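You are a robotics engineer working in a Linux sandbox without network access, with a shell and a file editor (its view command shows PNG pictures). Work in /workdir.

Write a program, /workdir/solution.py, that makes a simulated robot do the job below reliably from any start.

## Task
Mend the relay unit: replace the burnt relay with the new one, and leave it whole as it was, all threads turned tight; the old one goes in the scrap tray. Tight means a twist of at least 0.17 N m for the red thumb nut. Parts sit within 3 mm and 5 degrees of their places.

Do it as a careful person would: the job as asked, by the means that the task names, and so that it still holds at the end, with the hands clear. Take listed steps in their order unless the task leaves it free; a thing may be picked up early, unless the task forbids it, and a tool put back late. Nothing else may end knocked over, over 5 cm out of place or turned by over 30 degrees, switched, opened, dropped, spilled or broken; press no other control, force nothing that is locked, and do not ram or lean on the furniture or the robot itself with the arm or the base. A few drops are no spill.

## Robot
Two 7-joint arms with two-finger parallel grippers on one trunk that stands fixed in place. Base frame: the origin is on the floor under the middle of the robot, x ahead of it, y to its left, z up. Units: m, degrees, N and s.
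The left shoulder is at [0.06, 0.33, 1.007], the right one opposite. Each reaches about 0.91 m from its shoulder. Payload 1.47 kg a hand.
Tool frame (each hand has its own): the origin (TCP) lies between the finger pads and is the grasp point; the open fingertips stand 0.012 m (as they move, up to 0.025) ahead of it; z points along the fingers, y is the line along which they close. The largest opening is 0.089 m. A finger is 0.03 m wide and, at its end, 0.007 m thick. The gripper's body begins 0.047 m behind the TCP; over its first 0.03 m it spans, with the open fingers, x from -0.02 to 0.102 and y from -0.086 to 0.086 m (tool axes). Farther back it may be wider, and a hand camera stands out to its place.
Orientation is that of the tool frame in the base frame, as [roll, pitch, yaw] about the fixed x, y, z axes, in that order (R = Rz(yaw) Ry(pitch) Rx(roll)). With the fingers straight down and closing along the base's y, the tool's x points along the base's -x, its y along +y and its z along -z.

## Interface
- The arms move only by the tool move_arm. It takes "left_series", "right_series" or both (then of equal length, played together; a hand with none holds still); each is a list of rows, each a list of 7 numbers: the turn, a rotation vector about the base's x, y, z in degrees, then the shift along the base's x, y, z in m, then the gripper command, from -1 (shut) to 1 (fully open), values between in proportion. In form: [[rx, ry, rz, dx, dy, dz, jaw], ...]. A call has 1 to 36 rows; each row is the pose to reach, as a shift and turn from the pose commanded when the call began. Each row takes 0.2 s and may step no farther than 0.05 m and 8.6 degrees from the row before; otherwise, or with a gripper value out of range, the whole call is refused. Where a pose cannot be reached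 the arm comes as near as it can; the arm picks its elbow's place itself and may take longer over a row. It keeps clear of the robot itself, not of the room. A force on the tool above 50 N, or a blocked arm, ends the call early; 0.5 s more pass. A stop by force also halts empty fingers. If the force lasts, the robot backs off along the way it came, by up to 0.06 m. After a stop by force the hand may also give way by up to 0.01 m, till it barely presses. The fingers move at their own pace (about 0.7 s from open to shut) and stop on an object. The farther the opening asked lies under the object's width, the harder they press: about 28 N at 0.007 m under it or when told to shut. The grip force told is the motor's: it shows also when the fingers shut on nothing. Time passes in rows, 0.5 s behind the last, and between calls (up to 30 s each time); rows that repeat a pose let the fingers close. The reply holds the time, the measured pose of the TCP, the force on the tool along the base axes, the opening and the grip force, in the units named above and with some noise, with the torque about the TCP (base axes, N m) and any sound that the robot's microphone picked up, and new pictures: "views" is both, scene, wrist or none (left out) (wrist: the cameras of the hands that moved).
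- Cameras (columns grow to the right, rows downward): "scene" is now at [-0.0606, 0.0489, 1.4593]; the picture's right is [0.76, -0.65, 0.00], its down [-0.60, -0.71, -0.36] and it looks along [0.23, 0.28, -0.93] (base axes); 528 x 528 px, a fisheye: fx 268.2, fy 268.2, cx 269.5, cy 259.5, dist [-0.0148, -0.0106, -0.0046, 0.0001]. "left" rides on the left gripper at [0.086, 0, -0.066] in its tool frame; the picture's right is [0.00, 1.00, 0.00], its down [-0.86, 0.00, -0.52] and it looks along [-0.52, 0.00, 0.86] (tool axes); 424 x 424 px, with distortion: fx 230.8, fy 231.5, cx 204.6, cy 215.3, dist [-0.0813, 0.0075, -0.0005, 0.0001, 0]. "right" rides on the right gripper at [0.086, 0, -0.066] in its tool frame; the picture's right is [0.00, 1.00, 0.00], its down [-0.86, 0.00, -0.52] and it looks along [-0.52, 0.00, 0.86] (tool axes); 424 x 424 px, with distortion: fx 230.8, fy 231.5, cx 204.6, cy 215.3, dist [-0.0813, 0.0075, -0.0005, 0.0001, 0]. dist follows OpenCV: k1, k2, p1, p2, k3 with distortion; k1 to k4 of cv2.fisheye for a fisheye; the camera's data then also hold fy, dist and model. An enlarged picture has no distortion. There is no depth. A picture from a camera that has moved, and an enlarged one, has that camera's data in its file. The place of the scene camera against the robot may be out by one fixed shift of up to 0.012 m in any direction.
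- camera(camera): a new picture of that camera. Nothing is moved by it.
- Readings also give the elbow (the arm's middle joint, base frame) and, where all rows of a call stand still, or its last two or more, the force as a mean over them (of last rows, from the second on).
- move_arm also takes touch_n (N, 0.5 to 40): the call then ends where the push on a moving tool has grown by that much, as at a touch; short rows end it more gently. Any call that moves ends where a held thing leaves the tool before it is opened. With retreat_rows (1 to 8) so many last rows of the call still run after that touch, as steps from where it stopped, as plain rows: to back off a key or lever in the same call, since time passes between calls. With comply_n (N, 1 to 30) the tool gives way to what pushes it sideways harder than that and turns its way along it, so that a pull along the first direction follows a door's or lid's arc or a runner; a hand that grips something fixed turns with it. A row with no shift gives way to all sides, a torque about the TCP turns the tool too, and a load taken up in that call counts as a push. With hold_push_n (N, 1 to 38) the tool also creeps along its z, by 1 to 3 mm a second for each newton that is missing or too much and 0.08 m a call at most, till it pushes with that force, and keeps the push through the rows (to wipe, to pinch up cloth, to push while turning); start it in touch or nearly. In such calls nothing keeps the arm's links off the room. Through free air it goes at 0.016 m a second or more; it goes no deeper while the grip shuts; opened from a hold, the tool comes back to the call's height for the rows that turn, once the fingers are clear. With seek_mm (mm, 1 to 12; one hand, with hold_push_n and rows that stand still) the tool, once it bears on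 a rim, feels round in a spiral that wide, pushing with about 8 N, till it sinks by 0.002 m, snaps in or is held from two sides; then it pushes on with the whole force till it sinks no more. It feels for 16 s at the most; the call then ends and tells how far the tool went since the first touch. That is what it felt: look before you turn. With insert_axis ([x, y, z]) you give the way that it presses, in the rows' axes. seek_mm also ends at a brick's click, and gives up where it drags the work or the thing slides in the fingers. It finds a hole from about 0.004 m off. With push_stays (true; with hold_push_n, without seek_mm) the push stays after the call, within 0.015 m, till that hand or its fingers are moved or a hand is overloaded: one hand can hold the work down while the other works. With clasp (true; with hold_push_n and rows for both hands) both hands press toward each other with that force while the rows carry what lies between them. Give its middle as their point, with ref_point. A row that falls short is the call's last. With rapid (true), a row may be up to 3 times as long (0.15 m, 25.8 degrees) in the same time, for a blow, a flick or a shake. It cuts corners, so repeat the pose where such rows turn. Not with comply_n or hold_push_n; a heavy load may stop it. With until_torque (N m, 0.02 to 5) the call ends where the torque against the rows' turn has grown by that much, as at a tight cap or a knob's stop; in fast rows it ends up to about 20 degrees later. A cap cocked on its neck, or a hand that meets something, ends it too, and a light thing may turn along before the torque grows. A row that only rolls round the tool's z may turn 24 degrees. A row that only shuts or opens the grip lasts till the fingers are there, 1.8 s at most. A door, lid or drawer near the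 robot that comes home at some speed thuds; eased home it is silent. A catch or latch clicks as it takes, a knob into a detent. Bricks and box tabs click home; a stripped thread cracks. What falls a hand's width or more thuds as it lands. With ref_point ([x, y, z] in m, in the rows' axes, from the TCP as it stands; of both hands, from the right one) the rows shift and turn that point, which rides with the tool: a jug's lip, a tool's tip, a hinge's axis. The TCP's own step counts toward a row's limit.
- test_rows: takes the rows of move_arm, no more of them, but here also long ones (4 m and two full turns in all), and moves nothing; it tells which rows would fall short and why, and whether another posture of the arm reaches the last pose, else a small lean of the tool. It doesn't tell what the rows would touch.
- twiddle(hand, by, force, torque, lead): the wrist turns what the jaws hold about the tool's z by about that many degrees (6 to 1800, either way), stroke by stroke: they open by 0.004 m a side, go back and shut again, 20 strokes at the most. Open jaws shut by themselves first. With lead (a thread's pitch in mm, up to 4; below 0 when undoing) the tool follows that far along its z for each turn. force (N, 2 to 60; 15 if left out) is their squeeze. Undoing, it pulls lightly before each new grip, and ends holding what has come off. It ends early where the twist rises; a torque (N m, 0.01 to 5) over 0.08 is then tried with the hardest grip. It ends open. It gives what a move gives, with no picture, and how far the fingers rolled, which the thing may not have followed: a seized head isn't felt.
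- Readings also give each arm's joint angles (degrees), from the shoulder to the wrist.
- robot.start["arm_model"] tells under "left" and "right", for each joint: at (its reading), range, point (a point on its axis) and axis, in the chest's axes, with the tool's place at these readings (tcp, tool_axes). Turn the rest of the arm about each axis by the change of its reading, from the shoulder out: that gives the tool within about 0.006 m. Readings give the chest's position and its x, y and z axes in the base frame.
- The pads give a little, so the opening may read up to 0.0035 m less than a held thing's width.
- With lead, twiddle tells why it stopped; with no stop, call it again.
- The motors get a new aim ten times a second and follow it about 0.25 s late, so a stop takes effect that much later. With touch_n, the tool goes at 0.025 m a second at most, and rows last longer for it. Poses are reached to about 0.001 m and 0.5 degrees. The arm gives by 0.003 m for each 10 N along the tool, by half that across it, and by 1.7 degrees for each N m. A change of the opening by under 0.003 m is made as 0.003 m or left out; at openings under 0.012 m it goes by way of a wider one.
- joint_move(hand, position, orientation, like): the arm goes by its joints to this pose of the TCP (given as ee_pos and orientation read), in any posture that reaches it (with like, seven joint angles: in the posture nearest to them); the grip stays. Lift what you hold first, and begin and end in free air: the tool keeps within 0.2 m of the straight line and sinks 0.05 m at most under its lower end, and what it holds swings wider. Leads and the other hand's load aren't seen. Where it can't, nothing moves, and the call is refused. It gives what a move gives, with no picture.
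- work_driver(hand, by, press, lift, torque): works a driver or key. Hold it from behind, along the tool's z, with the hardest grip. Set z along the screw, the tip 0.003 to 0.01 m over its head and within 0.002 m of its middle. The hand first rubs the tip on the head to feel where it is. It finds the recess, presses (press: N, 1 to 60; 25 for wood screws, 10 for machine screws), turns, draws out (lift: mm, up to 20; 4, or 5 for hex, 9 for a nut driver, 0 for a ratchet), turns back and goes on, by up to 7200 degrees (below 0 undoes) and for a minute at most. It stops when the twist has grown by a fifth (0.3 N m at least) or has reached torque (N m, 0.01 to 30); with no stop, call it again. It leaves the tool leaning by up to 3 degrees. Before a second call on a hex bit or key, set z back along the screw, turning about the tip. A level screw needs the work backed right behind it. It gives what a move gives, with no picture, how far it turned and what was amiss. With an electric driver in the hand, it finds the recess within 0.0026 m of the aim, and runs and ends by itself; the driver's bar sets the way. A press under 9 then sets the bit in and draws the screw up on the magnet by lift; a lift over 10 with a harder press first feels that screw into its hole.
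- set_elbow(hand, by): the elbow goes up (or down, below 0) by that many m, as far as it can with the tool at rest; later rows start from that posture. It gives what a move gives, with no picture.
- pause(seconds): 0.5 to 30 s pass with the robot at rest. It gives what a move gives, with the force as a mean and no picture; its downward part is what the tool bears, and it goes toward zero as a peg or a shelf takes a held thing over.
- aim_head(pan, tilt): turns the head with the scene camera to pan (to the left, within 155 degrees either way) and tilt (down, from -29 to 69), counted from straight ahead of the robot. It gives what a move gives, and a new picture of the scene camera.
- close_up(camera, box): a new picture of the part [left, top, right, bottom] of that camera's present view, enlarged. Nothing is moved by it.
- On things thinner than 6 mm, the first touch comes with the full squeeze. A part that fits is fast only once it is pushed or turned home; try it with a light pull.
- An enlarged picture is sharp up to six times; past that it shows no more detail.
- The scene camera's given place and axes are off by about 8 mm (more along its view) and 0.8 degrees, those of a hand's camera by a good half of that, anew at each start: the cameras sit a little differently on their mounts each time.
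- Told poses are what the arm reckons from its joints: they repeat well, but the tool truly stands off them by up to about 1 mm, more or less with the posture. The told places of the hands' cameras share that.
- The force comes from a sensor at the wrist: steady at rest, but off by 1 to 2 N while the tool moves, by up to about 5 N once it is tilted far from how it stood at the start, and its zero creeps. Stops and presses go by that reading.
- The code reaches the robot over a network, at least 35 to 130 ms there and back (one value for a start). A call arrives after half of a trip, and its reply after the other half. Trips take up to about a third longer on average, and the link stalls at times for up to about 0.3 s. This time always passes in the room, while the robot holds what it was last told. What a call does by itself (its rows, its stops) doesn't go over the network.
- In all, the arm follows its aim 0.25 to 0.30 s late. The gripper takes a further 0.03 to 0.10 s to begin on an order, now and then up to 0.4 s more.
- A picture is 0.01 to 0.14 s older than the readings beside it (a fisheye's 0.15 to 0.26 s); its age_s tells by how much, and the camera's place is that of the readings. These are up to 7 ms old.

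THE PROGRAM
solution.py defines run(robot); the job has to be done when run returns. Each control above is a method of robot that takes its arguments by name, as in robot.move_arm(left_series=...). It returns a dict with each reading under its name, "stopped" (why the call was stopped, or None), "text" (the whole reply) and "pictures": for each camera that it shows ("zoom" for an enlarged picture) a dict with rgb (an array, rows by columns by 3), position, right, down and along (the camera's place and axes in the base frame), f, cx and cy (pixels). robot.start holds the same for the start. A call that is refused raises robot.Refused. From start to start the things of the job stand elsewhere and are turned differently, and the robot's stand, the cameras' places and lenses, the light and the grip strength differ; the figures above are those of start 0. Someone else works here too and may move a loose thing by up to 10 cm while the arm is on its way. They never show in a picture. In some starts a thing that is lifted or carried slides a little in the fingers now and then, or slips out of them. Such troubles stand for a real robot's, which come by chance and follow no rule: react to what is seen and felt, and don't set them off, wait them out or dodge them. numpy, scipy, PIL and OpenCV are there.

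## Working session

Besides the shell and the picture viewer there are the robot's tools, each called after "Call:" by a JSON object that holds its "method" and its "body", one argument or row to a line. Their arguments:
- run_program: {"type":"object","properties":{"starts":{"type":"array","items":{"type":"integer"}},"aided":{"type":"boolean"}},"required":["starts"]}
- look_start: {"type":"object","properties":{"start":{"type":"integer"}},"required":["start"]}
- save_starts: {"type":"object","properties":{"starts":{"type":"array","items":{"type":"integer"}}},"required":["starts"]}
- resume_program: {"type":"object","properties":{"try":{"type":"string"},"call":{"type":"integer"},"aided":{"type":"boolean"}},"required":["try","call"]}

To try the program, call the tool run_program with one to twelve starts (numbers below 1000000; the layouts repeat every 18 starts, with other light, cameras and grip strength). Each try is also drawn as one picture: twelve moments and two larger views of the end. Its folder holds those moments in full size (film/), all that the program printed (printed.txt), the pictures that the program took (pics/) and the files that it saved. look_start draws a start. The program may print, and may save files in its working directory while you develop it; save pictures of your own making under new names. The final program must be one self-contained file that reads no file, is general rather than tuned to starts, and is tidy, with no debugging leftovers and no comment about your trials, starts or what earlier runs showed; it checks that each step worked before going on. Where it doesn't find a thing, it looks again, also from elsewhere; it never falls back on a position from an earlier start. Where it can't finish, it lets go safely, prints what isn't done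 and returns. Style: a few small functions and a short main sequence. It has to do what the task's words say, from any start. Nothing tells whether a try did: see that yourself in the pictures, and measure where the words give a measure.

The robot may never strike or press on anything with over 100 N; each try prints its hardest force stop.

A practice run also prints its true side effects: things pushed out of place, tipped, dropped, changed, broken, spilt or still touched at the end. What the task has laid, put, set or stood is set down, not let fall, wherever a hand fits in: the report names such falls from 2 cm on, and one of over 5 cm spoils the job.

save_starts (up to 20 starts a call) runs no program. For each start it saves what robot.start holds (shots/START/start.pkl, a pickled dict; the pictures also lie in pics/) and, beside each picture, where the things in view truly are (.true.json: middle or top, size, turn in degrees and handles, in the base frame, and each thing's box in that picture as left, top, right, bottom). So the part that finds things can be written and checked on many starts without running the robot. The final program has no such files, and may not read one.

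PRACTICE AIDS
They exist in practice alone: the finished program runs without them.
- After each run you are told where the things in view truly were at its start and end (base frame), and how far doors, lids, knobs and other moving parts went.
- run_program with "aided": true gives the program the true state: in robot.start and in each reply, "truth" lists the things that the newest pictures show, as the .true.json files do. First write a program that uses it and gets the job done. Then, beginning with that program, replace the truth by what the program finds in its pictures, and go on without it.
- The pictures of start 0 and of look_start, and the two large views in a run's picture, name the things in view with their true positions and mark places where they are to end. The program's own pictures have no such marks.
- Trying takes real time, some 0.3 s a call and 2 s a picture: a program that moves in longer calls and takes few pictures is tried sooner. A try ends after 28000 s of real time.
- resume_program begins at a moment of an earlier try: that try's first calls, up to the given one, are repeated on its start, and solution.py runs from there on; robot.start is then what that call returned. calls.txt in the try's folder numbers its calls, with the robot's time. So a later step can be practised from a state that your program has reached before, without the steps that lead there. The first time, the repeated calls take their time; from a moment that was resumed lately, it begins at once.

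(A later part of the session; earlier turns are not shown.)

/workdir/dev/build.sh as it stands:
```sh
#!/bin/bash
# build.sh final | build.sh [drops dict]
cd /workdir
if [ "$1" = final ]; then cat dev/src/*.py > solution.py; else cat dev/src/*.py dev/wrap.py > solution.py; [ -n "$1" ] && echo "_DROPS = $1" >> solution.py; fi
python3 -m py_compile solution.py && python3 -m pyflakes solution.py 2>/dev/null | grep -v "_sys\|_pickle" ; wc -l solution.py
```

```bash
cd /workdir; cat dev/src/c_site.py
```

```text
class Site:
    """Both arms, the unit and the parts in it, and maps of the bench round it as it was last seen."""

    CELL = 0.0025
    CARD_SLOPE = 2.6

    def __init__(self, robot):
        self.left, self.right = Arm(robot, 'left'), Arm(robot, 'right')
        self.level, self.socket, self.nut_on = BENCH, None, [True, True]
        self.failed_grasps, self.troubles = [], 0

    def measure(self, studs):
        """Set the unit's pose from the middles of its two tight nuts, the left one first."""
        self.studs = studs
        self.unit = Pose(np.mean(studs, axis=0) - NUT_LEVEL * Z, turn(heading(studs[0] - studs[1]) - 90))
        self.level, self.across = self.unit.pos[2], (yaw_of(self.unit) + WORK_YAW, 0, 0)
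        self.relays = [Pose(self.at(0, k * SOCKET_SPACING, RELAY_LEVEL), self.unit.rot) for k in (-1, 0, 1)]
        self.cover = self.cover_seat = Pose(self.at(0, 0, COVER_LEVEL), turn(*self.across))

    def at(self, x, y, z=0):
        return placed([x, y, z], self.unit)

    def cells(self, points):
        return (points - self.corner)[..., 1::-1] / self.CELL

    def unit_boxes(self):
        """The unit without its cover: feet, base, sockets, relays and the two posts."""
        posts = [box(0.024, 0.024, 0, 0.081) + side * STUD_SPACING / 2 * Y for side in (1, -1)]
        boxes = [box(0.024, 0.205, 0, 0.006), box(0.058, 0.17, 0, 0.022), box(0.036, 0.126, 0, 0.035),
                 box(0.028, 0.112, 0, RELAY_TOP)]
        return [placed(corners, self.unit) for corners in boxes + posts]

    def remap(self, view):
        """Map the bench, the loose things, the leaning card and the wall from a high view."""
        self.view, self.corner = view, self.unit.pos - [0.35, 0.45, 0]
        grid = self.corner + self.CELL * np.moveaxis(np.indices((260, 380, 1)), 0, -1)[:, :, 0]
        teal, tray = view.read('teal', grid) > 0.5, view.read('yellow', grid) > 0.5
        patches, _ = ndimage.label(opened(teal, 10))
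        wide = np.argwhere(patches == np.bincount(patches.ravel())[1:].argmax() + 1)
        self.bench = paint(np.zeros(teal.shape), wide[:, ::-1], 1)
        kinds = [teal, view.read('red', grid) > 0.3, ndimage.binary_erosion(tray, iterations=5), tray]
        self.loose = np.select(kinds, [0, 0.015, 0.004, 0.023], 0.045)
        self.forget(np.vstack(self.unit_boxes() + [placed(COVER.body, self.cover_seat)]))
        patches, _ = ndimage.label(opened((view.read('pale', grid) > 0.5) * self.loose * self.bench > 0, 3))
        large = np.bincount(patches.ravel())[patches] * self.CELL ** 2 > 0.003
        card = np.argwhere((patches > 0) & large & np.isin(patches, patches[grid[..., 0] > self.unit.pos[0] + 0.18]))
        card = paint(0 * self.bench, card[:, ::-1], 1) if len(card) else 0 * self.bench
        self.tall = self.CARD_SLOPE * self.CELL * np.cumsum(np.maximum.accumulate(card), axis=0).clip(0, 42)
        self.bench[self.tall > 0.02] = 0
        self.tall[:, wide[:, 1].max():] = 1
        self.wall = grid[0, wide[:, 1].max(), 1]

    def forget(self, corners):
        """Take a thing off the map of loose things, and with it any slivers."""
        paint(self.loose, self.cells(self.view.behind(grown(corners, 0.011), self.level)), 0)
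        self.loose = ndimage.grey_opening(self.loose, 3)

    def searchable(self, view, kind):
        """The pixels of a picture that look at the bench, less the fitted parts that look like that kind."""
        pixels = np.moveaxis(np.indices(view.masks['teal'].shape)[::-1], 0, -1)
        mask = sample(self.bench, self.cells(view.onto(pixels, self.level)), 'constant')
        nuts = [stud + cylinder(0.014, -0.004, 0.012) for stud in itertools.compress(self.studs, self.nut_on)]
        relays = [placed(1.1 * NEW.body, pose) for pose in self.relays]
        cover = [placed(COVER.body, self.cover)] if self.cover else []
        for corners in {NUT: nuts, COVER: self.unit_boxes(), BURNT: relays + cover}.get(kind, relays):
            paint(mask, view.project(corners), 0)
        return mask

    def heights(self, margin):
        """How high things stand, and within the margin round them."""
        heights = np.maximum(self.loose, self.tall)
        for corners in self.unit_boxes() + ([placed(COVER.body, self.cover)] if self.cover else []):
            heights = np.maximum(heights, paint(0 * heights, self.cells(corners), corners[:, 2].max() - self.level))
        return self.level + ndimage.grey_dilation(heights, 2 * round(margin / self.CELL) + 1)

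    def lowest(self, heights, shape, pos, attitude):
        """The lowest height of the TCP over this place at which the shape clears everything."""
        points = turn(*attitude).apply(shape)
        return np.max(sample(heights, self.cells(points + pos)) - points[:, 2])

    def hub(self, arm):
        """A place in free air where the arm changes between high poses and the work."""
        return arm.within_reach(self.at(-0.05, -0.1 * (arm is self.right), 0.16)), WORK_YAW * arm.sign

    def travel(self, arm, pos, attitude, margin=0.01):
        """Go to a pose, or as low over it as is clear. A load is kept low; an empty hand goes high."""
        if arm.pos[2] > self.level + 0.25 and not arm.load:
            arm.swing(*self.hub(arm))
        start, end = np.append(arm.pos, arm.attitude), np.append(pos, attitude)
        route = np.linspace(start, end, 2 + int(max(apart(start, end) / 0.008, np.abs(end - start)[3:].max() / 5)))
        heights, shape = self.heights(margin), arm.shape(max(arm.gap, arm.opening), loaded=True)
        cautious = np.maximum(heights, self.level + (0.014 if arm.load or len(route) == 2 else 0.085))
        need = [self.lowest(cautious, shape, way[:3], way[3:]) + margin for way in route]
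        need = np.maximum(ndimage.maximum_filter1d(need, 3), pos[2] if arm.load else route[:, 2])
        route[:, 2] = np.minimum(np.maximum.accumulate(need), np.maximum.accumulate(need[::-1])[::-1])
        if route[:, 2].max() > self.level + 0.33:
            raise Trouble('the way is blocked')
        end[2] = route[-1, 2] if arm.load else max(pos[2], self.lowest(heights, shape, pos, attitude) + margin)
        arm.follow([route[0], *route, route[-1], end], step=0.016 if arm.load else 0.035)

    def rise(self, arm, pos, yaw):
        """Take an empty hand to a high pose."""
        if arm.pos[2] < self.level + 0.25:
            hub, hub_yaw = self.hub(arm)
            self.travel(arm, hub, (hub_yaw, 0, 0))
        arm.swing(pos, yaw)

    def rest(self, arm):
        place = RIGHT_REST if arm is self.right else (0.54, self.unit.pos[1] + 0.16)
        self.rise(arm, at_height(place, BENCH + 0.35), 20 * arm.sign)

    def free_spot(self, arm, wish, attitudes, radius, length=0):
        """The clear place nearest to the wish for a thing, long along the hand's x, and for the hand in these attitudes."""
        heights, shape = self.heights(0.005), arm.shape(0.05)
        room = self.CELL * ndimage.distance_transform_edt((heights < self.level + 0.002) * self.bench)
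        along = turn(attitudes[0][0]).apply(np.outer([-0.5, -0.25, 0, 0.25, 0.5], length * X))
        spots = filled(box(0.3, 0.6, 0, 0), 0.01) + self.at(-0.1, 0, 0.035)
        spots = spots[sample(room, self.cells(spots[:, None] + along)).min(axis=1) > radius]
        for spot in sorted(spots, key=lambda spot: apart(spot, self.at(*wish))):
            if self.left.overreach(spot, (0, 0, 0)) < -0.02 and all(
                    arm.overreach(spot, way) < 0 and self.lowest(heights, shape, spot, way) < spot[2] for way in attitudes):
                return spot
        raise Trouble('there is no free place on the bench')


# ---------------------------------------------------------------- finding

def find_nuts(site):
    """The two nuts on the unit, the left one first; those printed on the card have no bench round them."""
    arm = site.left
    arm.opening = 0
    for x, y in ((0.49, 0.15), (0.55, 0.05), (0.53, 0.25)):
        site.rise(arm, np.array([x, y, BENCH + 0.35]), 0)
        view, ring = arm.look(), cylinder(0.03, 0, 0)
        reds = [p for p in blobs(NUT, view, BENCH + NUT_LEVEL) if view.read('teal', p + ring).mean() > 0.15]
        for pair in itertools.combinations(reds, 2):
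            if abs(apart(*pair) - STUD_SPACING) < 0.012 and view.read('pale', np.mean(pair, axis=0) + ring).mean() < 0.5:
                return sorted(pair, key=lambda p: -p[1])
    raise Trouble('the unit is not to be seen')


def sight_nut(arm, stud):
    """A picture centred on the nut near a stud, and the nut's place as the picture's told camera has it."""
    for size in (0.06, 0.028):
        view = arm.look(stud, size)
        found = [p for p in blobs(NUT, view, stud[2]) if apart(p, stud) < size]
        if not found:
            raise Trouble('a nut on the unit is not to be seen')
        stud = min(found, key=lambda p: apart(p, stud))
    return view.picture, fit(NUT, [view], Pose(stud, turn(0)), [X, Y, (stud - view.eye) / 0.1])[0].pos


def solve_mount(sightings, studs):
    """The camera's mounting error and the nuts' places that agree with all sightings (picture, place, stud)."""
    def errors(guess):
        nuts = np.column_stack([guess[6:].reshape(2, 2), [studs[0][2]] * 2])
        result = [*guess[:3] / 0.007, *guess[3:6] / 0.005, (apart(*nuts) - STUD_SPACING) / 0.0005]
        for picture, place, index in sightings:
            told, true = View(picture, np.zeros(6)), View(picture, guess[:6])
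            result += [*(true.project(nuts[index]) - told.project(place)) / told.focal / 0.0015,
                       np.log(true.scale(nuts[index]) / told.scale(place)) / (0.08 * np.linalg.norm(place - told.eye))]
        return result

    best = optimize.least_squares(errors, np.r_[np.zeros(6), studs[0][:2], studs[1][:2]], x_scale=0.01, loss='soft_l1').x
    return best[:6], [np.append(place, studs[0][2]) for place in best[6:].reshape(2, 2)]


def feel_top(site):
    """Touch the unit with shut fingers, over the socket once that is known; how high over the bench that was."""
    arm, zero = site.left, site.level + FINGERTIP
    arm.opening = 0
    site.travel(arm, at_height((site.socket or site.unit).pos, zero + 0.11), site.across)
    arm.feel(zero + COVER_TOP + 0.016, step=0.003) or arm.feel(zero + RELAY_TOP - 0.008, 2)
    top = arm.pos[2] - zero
    arm.go(arm.pos + 0.02 * Z)
    return top


def survey(site, lookout=LOOKOUTS[0]):
    """A view of the bench from above; from the first lookout it is also mapped anew."""
    arm = site.left
    arm.opening = 0
    site.rise(arm, arm.within_reach(np.maximum(site.at(*lookout[:3]), [NEAREST_HIGH, 0, 0])), lookout[3])
    view = arm.look()
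    if lookout is LOOKOUTS[0]:
        site.remap(view)
    return view


def inspect(site, kind, point):
    """The pose of a thing near the point, from two close views, or None if it isn't there."""
    arm, views, seen = site.left, [], []
    arm.opening = 0.07
    for back in (0, 0.07):
        y = min(point[1] + 0.065 - kind.radius, site.wall - 0.11) - back
        site.travel(arm, arm.within_reach(np.array([point[0], y, site.level + 0.145])), (WORK_YAW, 0, 0))
        view = arm.look(point, 0.045 + kind.radius)
        near = [p for p in blobs(kind, view, point[2], site.searchable(view, kind)) if apart(p, point) < 0.05]
        if near:
            views, seen = views + [view], seen + [min(near, key=lambda p: apart(p, point))]
    if not views:
        return None
    floor = site.level + 0.004 * (kind is not TRAY and over_tray(views[0], seen[0]))
    pose, score = best_pose(kind, views, seen[0], floor)
    if score < 0.6 and kind.foot and len(views) == 2:
        height = min(site.level + np.arange(0.005, 0.11, 0.002),
                     key=lambda z: apart(views[0].behind(seen[0], z), views[1].behind(seen[1], z)))
        free_pose, free_score = best_pose(kind, views, views[0].behind(seen[0], height))
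        if free_score > score + 0.12:
            pose, score = free_pose, free_score
    if score < (0.42 if kind.foot else 0.3):
        return None
    if kind is not TRAY:
        site.forget(placed(kind.body, pose))
    if kind is COVER:
        site.cover = pose
    return pose


def find(site, kind, near=None):
    """The pose of a loose thing of that kind."""
    for lookout in LOOKOUTS:
        view = survey(site, lookout)
        for sign in kind.signs:
            points = blobs(kind, view, site.level + np.ptp(kind.body[:, 2]) / 2, site.searchable(view, kind), sign)
            for point in sorted(points, key=lambda p: apart(p, site.unit.pos if near is None else near))[:3]:
                pose = inspect(site, kind, point)
                if pose:
                    return pose
    raise Trouble(f'the {kind.name} is not to be seen')


# ---------------------------------------------------------------- picking and placing

def plan_grasp(site, kind, pose, arms, yaws, tilt=0, shifts=(0,), leans=((0, 0),), most=0.002, wish=WORK_YAW):
    """The best of these ways to take a thing, or None if the hand would have to stay more than most too high.

    leans: by how much the fingers point away from the shoulder, and toward the wall.
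    """
    corners, heights, plans = placed(kind.body, pose), site.heights(0), []
    under = paint(np.zeros(heights.shape), site.cells(grown(corners, 0.004)), 1) > 0
    heights[under] = np.minimum(heights[under], corners[:, 2].min())
    for arm, yaw, lean in itertools.product(arms, yaws, leans):
        yaw = arm.wound(pose.pos, yaw)
        lean = turn(-yaw).apply(lean[0] * turn(heading(pose.pos - arm.shoulder)).apply(X) + lean[1] * Y)
        attitude = (yaw, tilt - lean[0], lean[1])
        hand = turn(*attitude)
        askew = kind.askew(pose.rot.inv().apply(hand.apply(Y)))
        failures = sum(apart(pos, pose.pos) < 0.015 and abs(line @ hand.apply(Y)) > 0.92 for pos, line in site.failed_grasps)
        if askew > 50 or arm.overreach(pose.pos + 0.04 * Z, attitude) > 0:
            continue
        for spare in (0.018, 0.008):
            opening = np.ptp(corners @ hand.apply(Y)) + spare
            shape = arm.shape(opening)
            for shift in shifts if opening < WIDEST else ():
                offset = hand.apply([shift, 0, kind.grip])
                rise = max(0, site.lowest(heights, shape, pose.pos + offset, attitude) + 0.001 - pose.pos[2] - offset[2])
                cost = (rise / 0.002 + askew / 8 + np.linalg.norm(lean) / 4 + abs(shift) / 0.004 + (spare < 0.01)
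                        + (arm is site.right) + 3 * failures + abs(wrapped(arm.sign * yaw - wish)) / 200)
                if rise < most:
                    plans.append((cost, Grasp(arm, offset + min(rise, 0.2 * kind.width) * Z, attitude, opening)))
    return min(plans, key=lambda plan: plan[0], default=(0, None))[1]


def take(site, kind, pose, grasp, lift=0.008):
    """Lower the open fingers round a thing, grip it and draw it straight up."""
    arm, goal = grasp.arm, pose.pos + grasp.offset
    arm.opening = grasp.opening
    site.travel(arm, goal + 0.025 * Z, grasp.attitude)
    site.failed_grasps.append((pose.pos, turn(*grasp.attitude).apply(Y)))
    if arm.feel(goal[2], 4, 0.004) and arm.pos[2] > goal[2] + 0.2 * kind.width:
        raise Trouble(f'the fingers met something over the {kind.name}')
    arm.grip(kind, pose)
    if arm.feel(arm.pos[2] + lift, 30 if kind in (NEW, BURNT) else 8, 0.004):
        arm.feel(goal[2], 10)
        arm.release()
        raise Trouble(f'the {kind.name} is stuck')
    site.failed_grasps.pop()
    if kind is COVER:
        site.cover = None


def pick(site, kind, pose, grasp):
    """Come over a loose thing, see that it's still there, and take it."""
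    arm = grasp.arm
    arm.opening = grasp.opening
    site.travel(arm, pose.pos + grasp.offset + 0.055 * Z, grasp.attitude)
    view = arm.look(pose.pos, 0.02 + kind.radius)
    seen, score = fit(kind, [view], pose, [X, Y], (), (0.006, 0.003, 0.001))
    seen = seen if score > 0.5 else pose
    if apart(seen.pos, pose.pos) > 0.012 or view.read('teal', placed(filled(0.7 * kind.corners), seen)).mean() > 0.4:
        raise Trouble(f'the {kind.name} is no longer where it was')
    take(site, kind, seen if arm is site.left else pose, grasp)


def put(site, arm, place, attitude, check=None):
    """Carry the load over a place, lower it till it bears, and let go."""
    kind, hand = arm.load, turn(*attitude)
    bottom = hand.apply(placed(kind.body, arm.held))[:, 2].min()
    goal = at_height(place - hand.apply(arm.held.pos), site.level - bottom)
    site.travel(arm, goal, attitude)
    if check is not None and arm.look(place, 0.08).read('teal', check).mean() > 0.1:
        raise Trouble(f'the place for the {kind.name} has been moved')
    arm.feel(goal[2] + 0.009, 4, 0.004) or arm.feel(goal[2] - 0.015)
    if kind is COVER:
        site.cover = Pose(placed(arm.held.pos, arm.pose), arm.pose.rot * arm.held.rot)
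    arm.release()


def any_grasp(site, kind, pose, arms):
    """A grasp for a thing that may lie in any way and in a tight place."""
    yaws = yaw_of(pose) + np.arange(0, 360, 15)
    leans = [(0, 0), (10, 0), (20, 0), (0, 15), (0, 30)]
    grasp = plan_grasp(site, kind, pose, arms, yaws, 0, (0, -0.005, 0.005, -0.009, 0.009), leans, most=0.1)
    if grasp is None:
        raise Trouble(f'the {kind.name} is out of reach')
    return grasp


def open_spot(site, kind):
    """Where the left hand has room to tip a small thing; for the cover, a place well aside of that."""
    if kind is COVER:
        return site.free_spot(site.left, (-0.14, 0.18), [site.across], 0.04, 0.12)
    return site.free_spot(site.left, (-0.16, -0.05), [(TIP_YAW, TIP_TILT, 0), (TIP_YAW, TIP_TILT - 95, 0)], 0.05)


def move_aside(site, kind, pose):
    """Take a thing from wherever it lies to the open bench, and turn it there the way the next grasp needs."""
    grasp = any_grasp(site, kind, pose, [site.left, site.right])
    arm, spot = grasp.arm, open_spot(site, kind)
    yaw = grasp.attitude[0] - yaw_of(pose) + (TIP_YAW + 180 if tipped(pose) > 20 else WORK_YAW)
    if arm is site.right:
        site.rest(site.left)
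    pick(site, kind, pose, grasp)
    put(site, arm, spot, (arm.wound(spot, yaw), *grasp.attitude[1:]))
    if arm is site.right:
        site.rest(arm)


def tip_up(site, kind, pose):
    """Tip a lying thing toward upright by up to a quarter turn; false if it doesn't lie ready for that."""
    spot = open_spot(site, kind)
    if kind is COVER or tipped(pose) < 20 or apart(pose.pos, spot) > 0.08:
        return False
    turns = [180] if tipped(pose) < 160 else range(0, 360, 10 if kind is NUT else 90)
    yaws = [yaw_of(pose) + angle for angle in turns if abs(wrapped(yaw_of(pose) + angle - TIP_YAW)) < 46]
    tilt, shift = (-10, -0.007) if kind is NUT else (-25, 0)
    grasp = plan_grasp(site, kind, pose, [site.left], yaws, tilt, [shift], most=0.006, wish=TIP_YAW)
    if grasp:
        pick(site, kind, pose, grasp)
        put(site, site.left, spot, (TIP_YAW, min(tilt + tipped(pose), TIP_TILT), 0))
    return bool(grasp)


def make_ready(site, kind, near=None, wish=WORK_YAW):
    """Bring a loose thing upright to where the left hand can take it squarely; returns its pose and that grasp.

    wish: the hand's best yaw, counted from the thing's.
    """
    for _ in range(8):
        pose = find(site, kind, near)
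        if tipped(pose) < 5 and pose.pos[2] < site.level + 0.035:
            yaws = yaw_of(pose) + np.arange(0, 360, 20 if kind is NUT else 180)
            grasp = plan_grasp(site, kind, pose, [site.left], yaws, wish=yaw_of(pose) + wish if kind is NEW else WORK_YAW)
            if grasp:
                return pose, grasp
        if not tip_up(site, kind, pose):
            move_aside(site, kind, pose)
    raise Trouble(f'the {kind.name} will not stand up')


def bring(site, kind, seat):
    """Fetch a loose thing and hold it over its seat; returns the TCP's height when it's seated."""
    arm = site.left
    pose, grasp = make_ready(site, kind, seat.pos, WORK_YAW - yaw_of(seat))
    half_turns = round((grasp.attitude[0] - yaw_of(pose)) / 180) if kind is NEW else 0
    attitude = (arm.wound(seat.pos, yaw_of(seat) + 180 * half_turns), 0, 0)
    pick(site, kind, pose, grasp)
    if abs(arm.gap - kind.width) > 0.003:
        raise Trouble(f'the {kind.name} is held askew')
    goal = seat.pos - turn(*attitude).apply(arm.held.pos)
    site.travel(arm, goal, attitude)
    return goal[2]


def seat(arm, height, slack):
    """Lower the load till it bears, and feel round for the way down; true if it got within slack of its seat."""
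    arm.feel(height + 0.016, 3, 0.004) or arm.feel(height - 0.008)
    aim, before = arm.pos, np.inf
    while height + slack < arm.pos[2] < before - 0.002:
        before = arm.pos[2]
        arm.stay(5, hold_push_n=8, seek_mm=4)
    return arm.pos[2] < height + slack and apart(arm.pos, aim) < 0.009
```

```bash
cd /workdir; cat dev/src/d_job.py
```

```text
# ---------------------------------------------------------------- the steps
# Each looks first, returns true if it finds its work done, and else does the next piece of it.

def spread_arms(site):
    """Bring the right hand out of the way, and the left one away from the wall."""
    site.right.go(at_height(RIGHT_REST, BENCH + 0.35))
    site.left.go([NEAREST_HIGH, 0.15, BENCH + 0.35])
    site.rest(site.right)
    return True


def find_unit(site):
    """Find the unit, and measure it and the left camera's mount by looking from several sides and by touch."""
    arm = site.left
    arm.mount = np.zeros(6)
    studs = find_nuts(site)
    site.measure(studs)
    survey(site)
    sightings = [(*sight_nut(arm, studs[index]), index) for index in (0, 1)]
    arm.opening = 0.07
    for index, yaw in ((1, 130), (1, 5), (0, 5), (0, 65), (0, 130)):
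        site.travel(arm, studs[index] + 0.05 * Z, (yaw, 0, 0))
        sightings.append((*sight_nut(arm, studs[index]), index))
    rise = feel_top(site) - COVER_TOP
    if abs(rise) > 0.014:
        raise Trouble('the top of the unit was not felt')
    arm.mount, studs = solve_mount(sightings, [stud + rise * Z for stud in studs])
    site.measure(studs)
    return True


def nut_rise(site, index):
    """How far the nut on a stud stands over its seat, or None if there's none."""
    arm, stud = site.left, site.studs[index]
    arm.opening = 0.038
    site.travel(arm, stud + 0.05 * Z, (NUT_YAW, 0, 0))
    pose, score = fit(NUT, [arm.look(stud, 0.03)], Pose(stud + 0.003 * Z, turn(0)), [Z])
    site.nut_on[index] = score > 0.4
    return pose.pos[2] - stud[2] if site.nut_on[index] else None


def twiddle(site, stud, rise, yaw, by, **options):
    """Turn a nut in runs that each begin at that yaw, till something stops it; returns what that was."""
    arm, seated = site.left, stud[2] + NUT.grip
    if arm.feel(seated + max(rise, 0), 4, 0.004):
        raise Trouble('the fingers met the nut')
    for _ in range(3600 // abs(by)):
        arm.go(at_height(stud, max(arm.pos[2], seated)), (yaw, 0, 0))
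        lead = PITCH_MM if by > 0 else -PITCH_MM
        stopped = arm.note(arm.robot.twiddle(hand=arm.side, by=by, force=30, lead=lead, **options))
        if stopped:
            return stopped
    return ''


def clear_cover(site, view):
    """Take a loose nut off the top of the cover; false if there's none."""
    top = paint(0 * view.masks['red'], view.project(placed(1.1 * COVER.body, site.cover_seat) + 0.01 * Z), 1)
    for point in blobs(NUT, view, site.level + NUT_LEVEL, top * site.searchable(view, NUT)):
        pose = inspect(site, NUT, point)
        if pose and pose.pos[2] > site.level + RELAY_TOP:
            move_aside(site, NUT, pose)
            return True
    return False


def take_nut_off(site, index):
    arm, stud = site.left, site.studs[index]
    view = survey(site)
    rise = nut_rise(site, index)
    if rise is None:
        return not clear_cover(site, view)
    if 'come off' not in twiddle(site, stud, rise, NUT_YAW, -900):
        arm.release()
        return False
    arm.grip(NUT, Pose(arm.pos - NUT.grip * Z, turn(0)))
    if arm.feel(stud[2] + 0.017 + NUT.grip, 5, 0.002):
        arm.release()
        return False
    attitude = (arm.wound(stud, arm.attitude[0] - 50), 0, 0)
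    put(site, arm, site.free_spot(arm, (-0.065, 0.125 * (1 - 2 * index)), [attitude], 0.025), attitude)
    return False


def lift_cover(site, top):
    """Take the cover, whose top was felt at that height, from the unit to the bench."""
    site.cover = Pose(site.cover_seat.pos + max(top - COVER_TOP, 0) * Z, site.cover_seat.rot)
    spot = open_spot(site, COVER)
    grasp = Grasp(site.left, COVER.grip * Z, site.across, WIDEST - 0.01)
    take(site, COVER, site.cover, grasp, site.level + 0.109 - site.cover.pos[2])
    put(site, site.left, spot, site.across)


def take_cover_off(site):
    survey(site)
    top = feel_top(site)
    if top > RELAY_TOP + 0.003:
        lift_cover(site, top)
    elif site.cover is None:
        move_aside(site, COVER, find(site, COVER))
    else:
        return True
    return False


def find_burnt_socket(site):
    """Which relay is burnt; its neighbours show which way round the new one goes in."""
    arm, top = site.left, filled(box(0.02, 0.02, 0.0125, 0.0125), 0.002)
    arm.opening = 0.07
    site.travel(arm, site.at(0, 0.03 - 0.02 * (site.troubles % 3), 0.15), site.across)
    view = arm.look(site.at(0, 0, RELAY_TOP), 0.075)
    burnt, *sound = sorted(site.relays, key=lambda pose: np.median(view.read('bright', placed(top, pose))))
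    if view.read('sooty', placed(top, burnt)).mean() < 0.3 or view.read('orange', placed(top, sound[0])).mean() < 0.3:
        raise Trouble('the relays are not to be seen')
    site.socket, site.relays = Pose(burnt.pos, keyed(view, sound[0]).rot), sound
    return True


def scrap_old_relay(site):
    arm, tray = site.left, find(site, TRAY)
    if abs(feel_top(site) - RELAY_TOP) < 0.003:
        take(site, BURNT, site.socket, Grasp(arm, BURNT.grip * Z, site.across, 0.046), 0.02)
    else:
        pose = inspect(site, BURNT, tray.pos) or find(site, BURNT)
        if np.all(np.abs(local(pose.pos, tray)) < [0.042, 0.032, 0.022]):
            return True
        pick(site, BURNT, pose, any_grasp(site, BURNT, pose, [arm]))
    floor = placed(filled(0.8 * TRAY.body * [1, 1, 0]), tray)
    put(site, arm, tray.pos, (WORK_YAW, *arm.attitude[1:]), floor)
    return False


def plug_in_new_relay(site):
    arm = site.left
    if abs(feel_top(site) - RELAY_TOP) < 0.002:
        return True
    height = bring(site, NEW, site.socket)
    if not seat(arm, height, 0.008):
        raise Trouble('the new relay does not find its socket')
    arm.feel(height - 0.03, 25)
    if not arm.feel(arm.pos[2] + 0.01, 8, 0.0006):
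        raise Trouble('the new relay does not hold')
    arm.feel(height - 0.03, 20)
    arm.release()
    return False


def put_cover_on(site):
    top = feel_top(site)
    if abs(top - COVER_TOP) < 0.002:
        site.cover = site.cover_seat
        return True
    if top > COVER_TOP:
        survey(site)
        lift_cover(site, top)
    if not seat(site.left, bring(site, COVER, site.cover_seat), 0.008):
        raise Trouble('the cover does not go over the studs')
    site.left.release()
    return False


def put_nut_on(site, index):
    arm, stud = site.left, site.studs[index]
    view = survey(site)
    rise = nut_rise(site, index)
    if rise is None and clear_cover(site, view):
        return False
    if rise is None:
        if not seat(arm, bring(site, NUT, Pose(stud + THREAD_LENGTH * Z, turn(NUT_YAW + 45))), 0.002):
            raise Trouble('the nut does not go onto its stud')
        arm.go(arm.pos, (NUT_YAW - 60, 0, 0), hold_push_n=4)
        if not arm.feel(arm.pos[2] + 0.01, 6, 0.0006):
            raise Trouble('the nut does not catch its thread')
        arm.release()
        return False
    tight = 'torque' in twiddle(site, stud, rise, NUT_YAW + NUT_RUN, NUT_RUN, torque=TIGHT)
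    arm.release()
    rise = nut_rise(site, index) if tight else None
    return rise is not None and rise < 0.0015


def set_down(site, arm):
    """Put the load on a free place, or failing that on whatever lies under it."""
    attitude = (arm.attitude[0], min(arm.attitude[1], 20), arm.attitude[2])
    try:
        put(site, arm, site.free_spot(arm, (-0.1, -0.05), [attitude], 0.03, 0.12 * (arm.load is COVER)), attitude)
    except Trouble:
        if arm.load:
            arm.feel(site.level + FINGERTIP, step=0.002)
        arm.release()


def let_go(site):
    """Set down what a hand still holds, unless it's stuck, and get the hands clear."""
    for arm in (site.left, site.right):
        if arm.load and not arm.feel(arm.pos[2] + 0.015, 8, 0.004):
            set_down(site, arm)
        elif arm.pos[2] < site.level + 0.12:
            arm.release()
    if site.right.pos[2] < site.level + 0.25:
        site.rest(site.right)


def withdraw(site):
    let_go(site)
    if site.left.pos[2] < site.level + 0.25:
        site.rest(site.left)
    return True


def attempt(site, step, *arguments):
    """Go on with a step till it finds its work done; after trouble, let go and look again."""
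    troubled, site.troubles = False, 0
    for _ in range(12):
        try:
            if troubled:
                let_go(site)
            troubled = False
            if step(site, *arguments):
                return True
        except (Trouble, site.left.robot.Refused) as trouble:
            print(f'{trouble}; looking again')
            troubled, site.troubles = True, site.troubles + 1
    return False


STEPS = [('make room for the arms', spread_arms),
         ('find the unit', find_unit),
         ('stand the new relay up', make_ready, NEW),
         ('take the left nut off', take_nut_off, 0),
         ('take the right nut off', take_nut_off, 1),
         ('take the cover off', take_cover_off),
         ('find the burnt relay', find_burnt_socket),
         ('put the burnt relay in the scrap tray', scrap_old_relay),
         ('plug the new relay in', plug_in_new_relay),
         ('put the cover on', put_cover_on),
         ('tighten the left nut', put_nut_on, 0),
         ('tighten the right nut', put_nut_on, 1),
         ('see that the burnt relay is still in the tray', scrap_old_relay)]


def run(robot):
    site = Site(robot)
    for number, (_, *step) in enumerate(STEPS):
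        if not attempt(site, *step):
            print('Not done:', '; '.join(name for name, *_ in STEPS[number:]))
            break
    else:
        print('The relay unit is mended.')
    attempt(site, withdraw)
```

```bash
cd /workdir; dev/build.sh final; grep -n "truth\|open(\|pickle" solution.py; ls runs | tail -5; awk 'length>130' solution.py | wc -l
```

```text
1110 solution.py
019_start71
019_start72
019_start73
019_start74
019_start77
0
```

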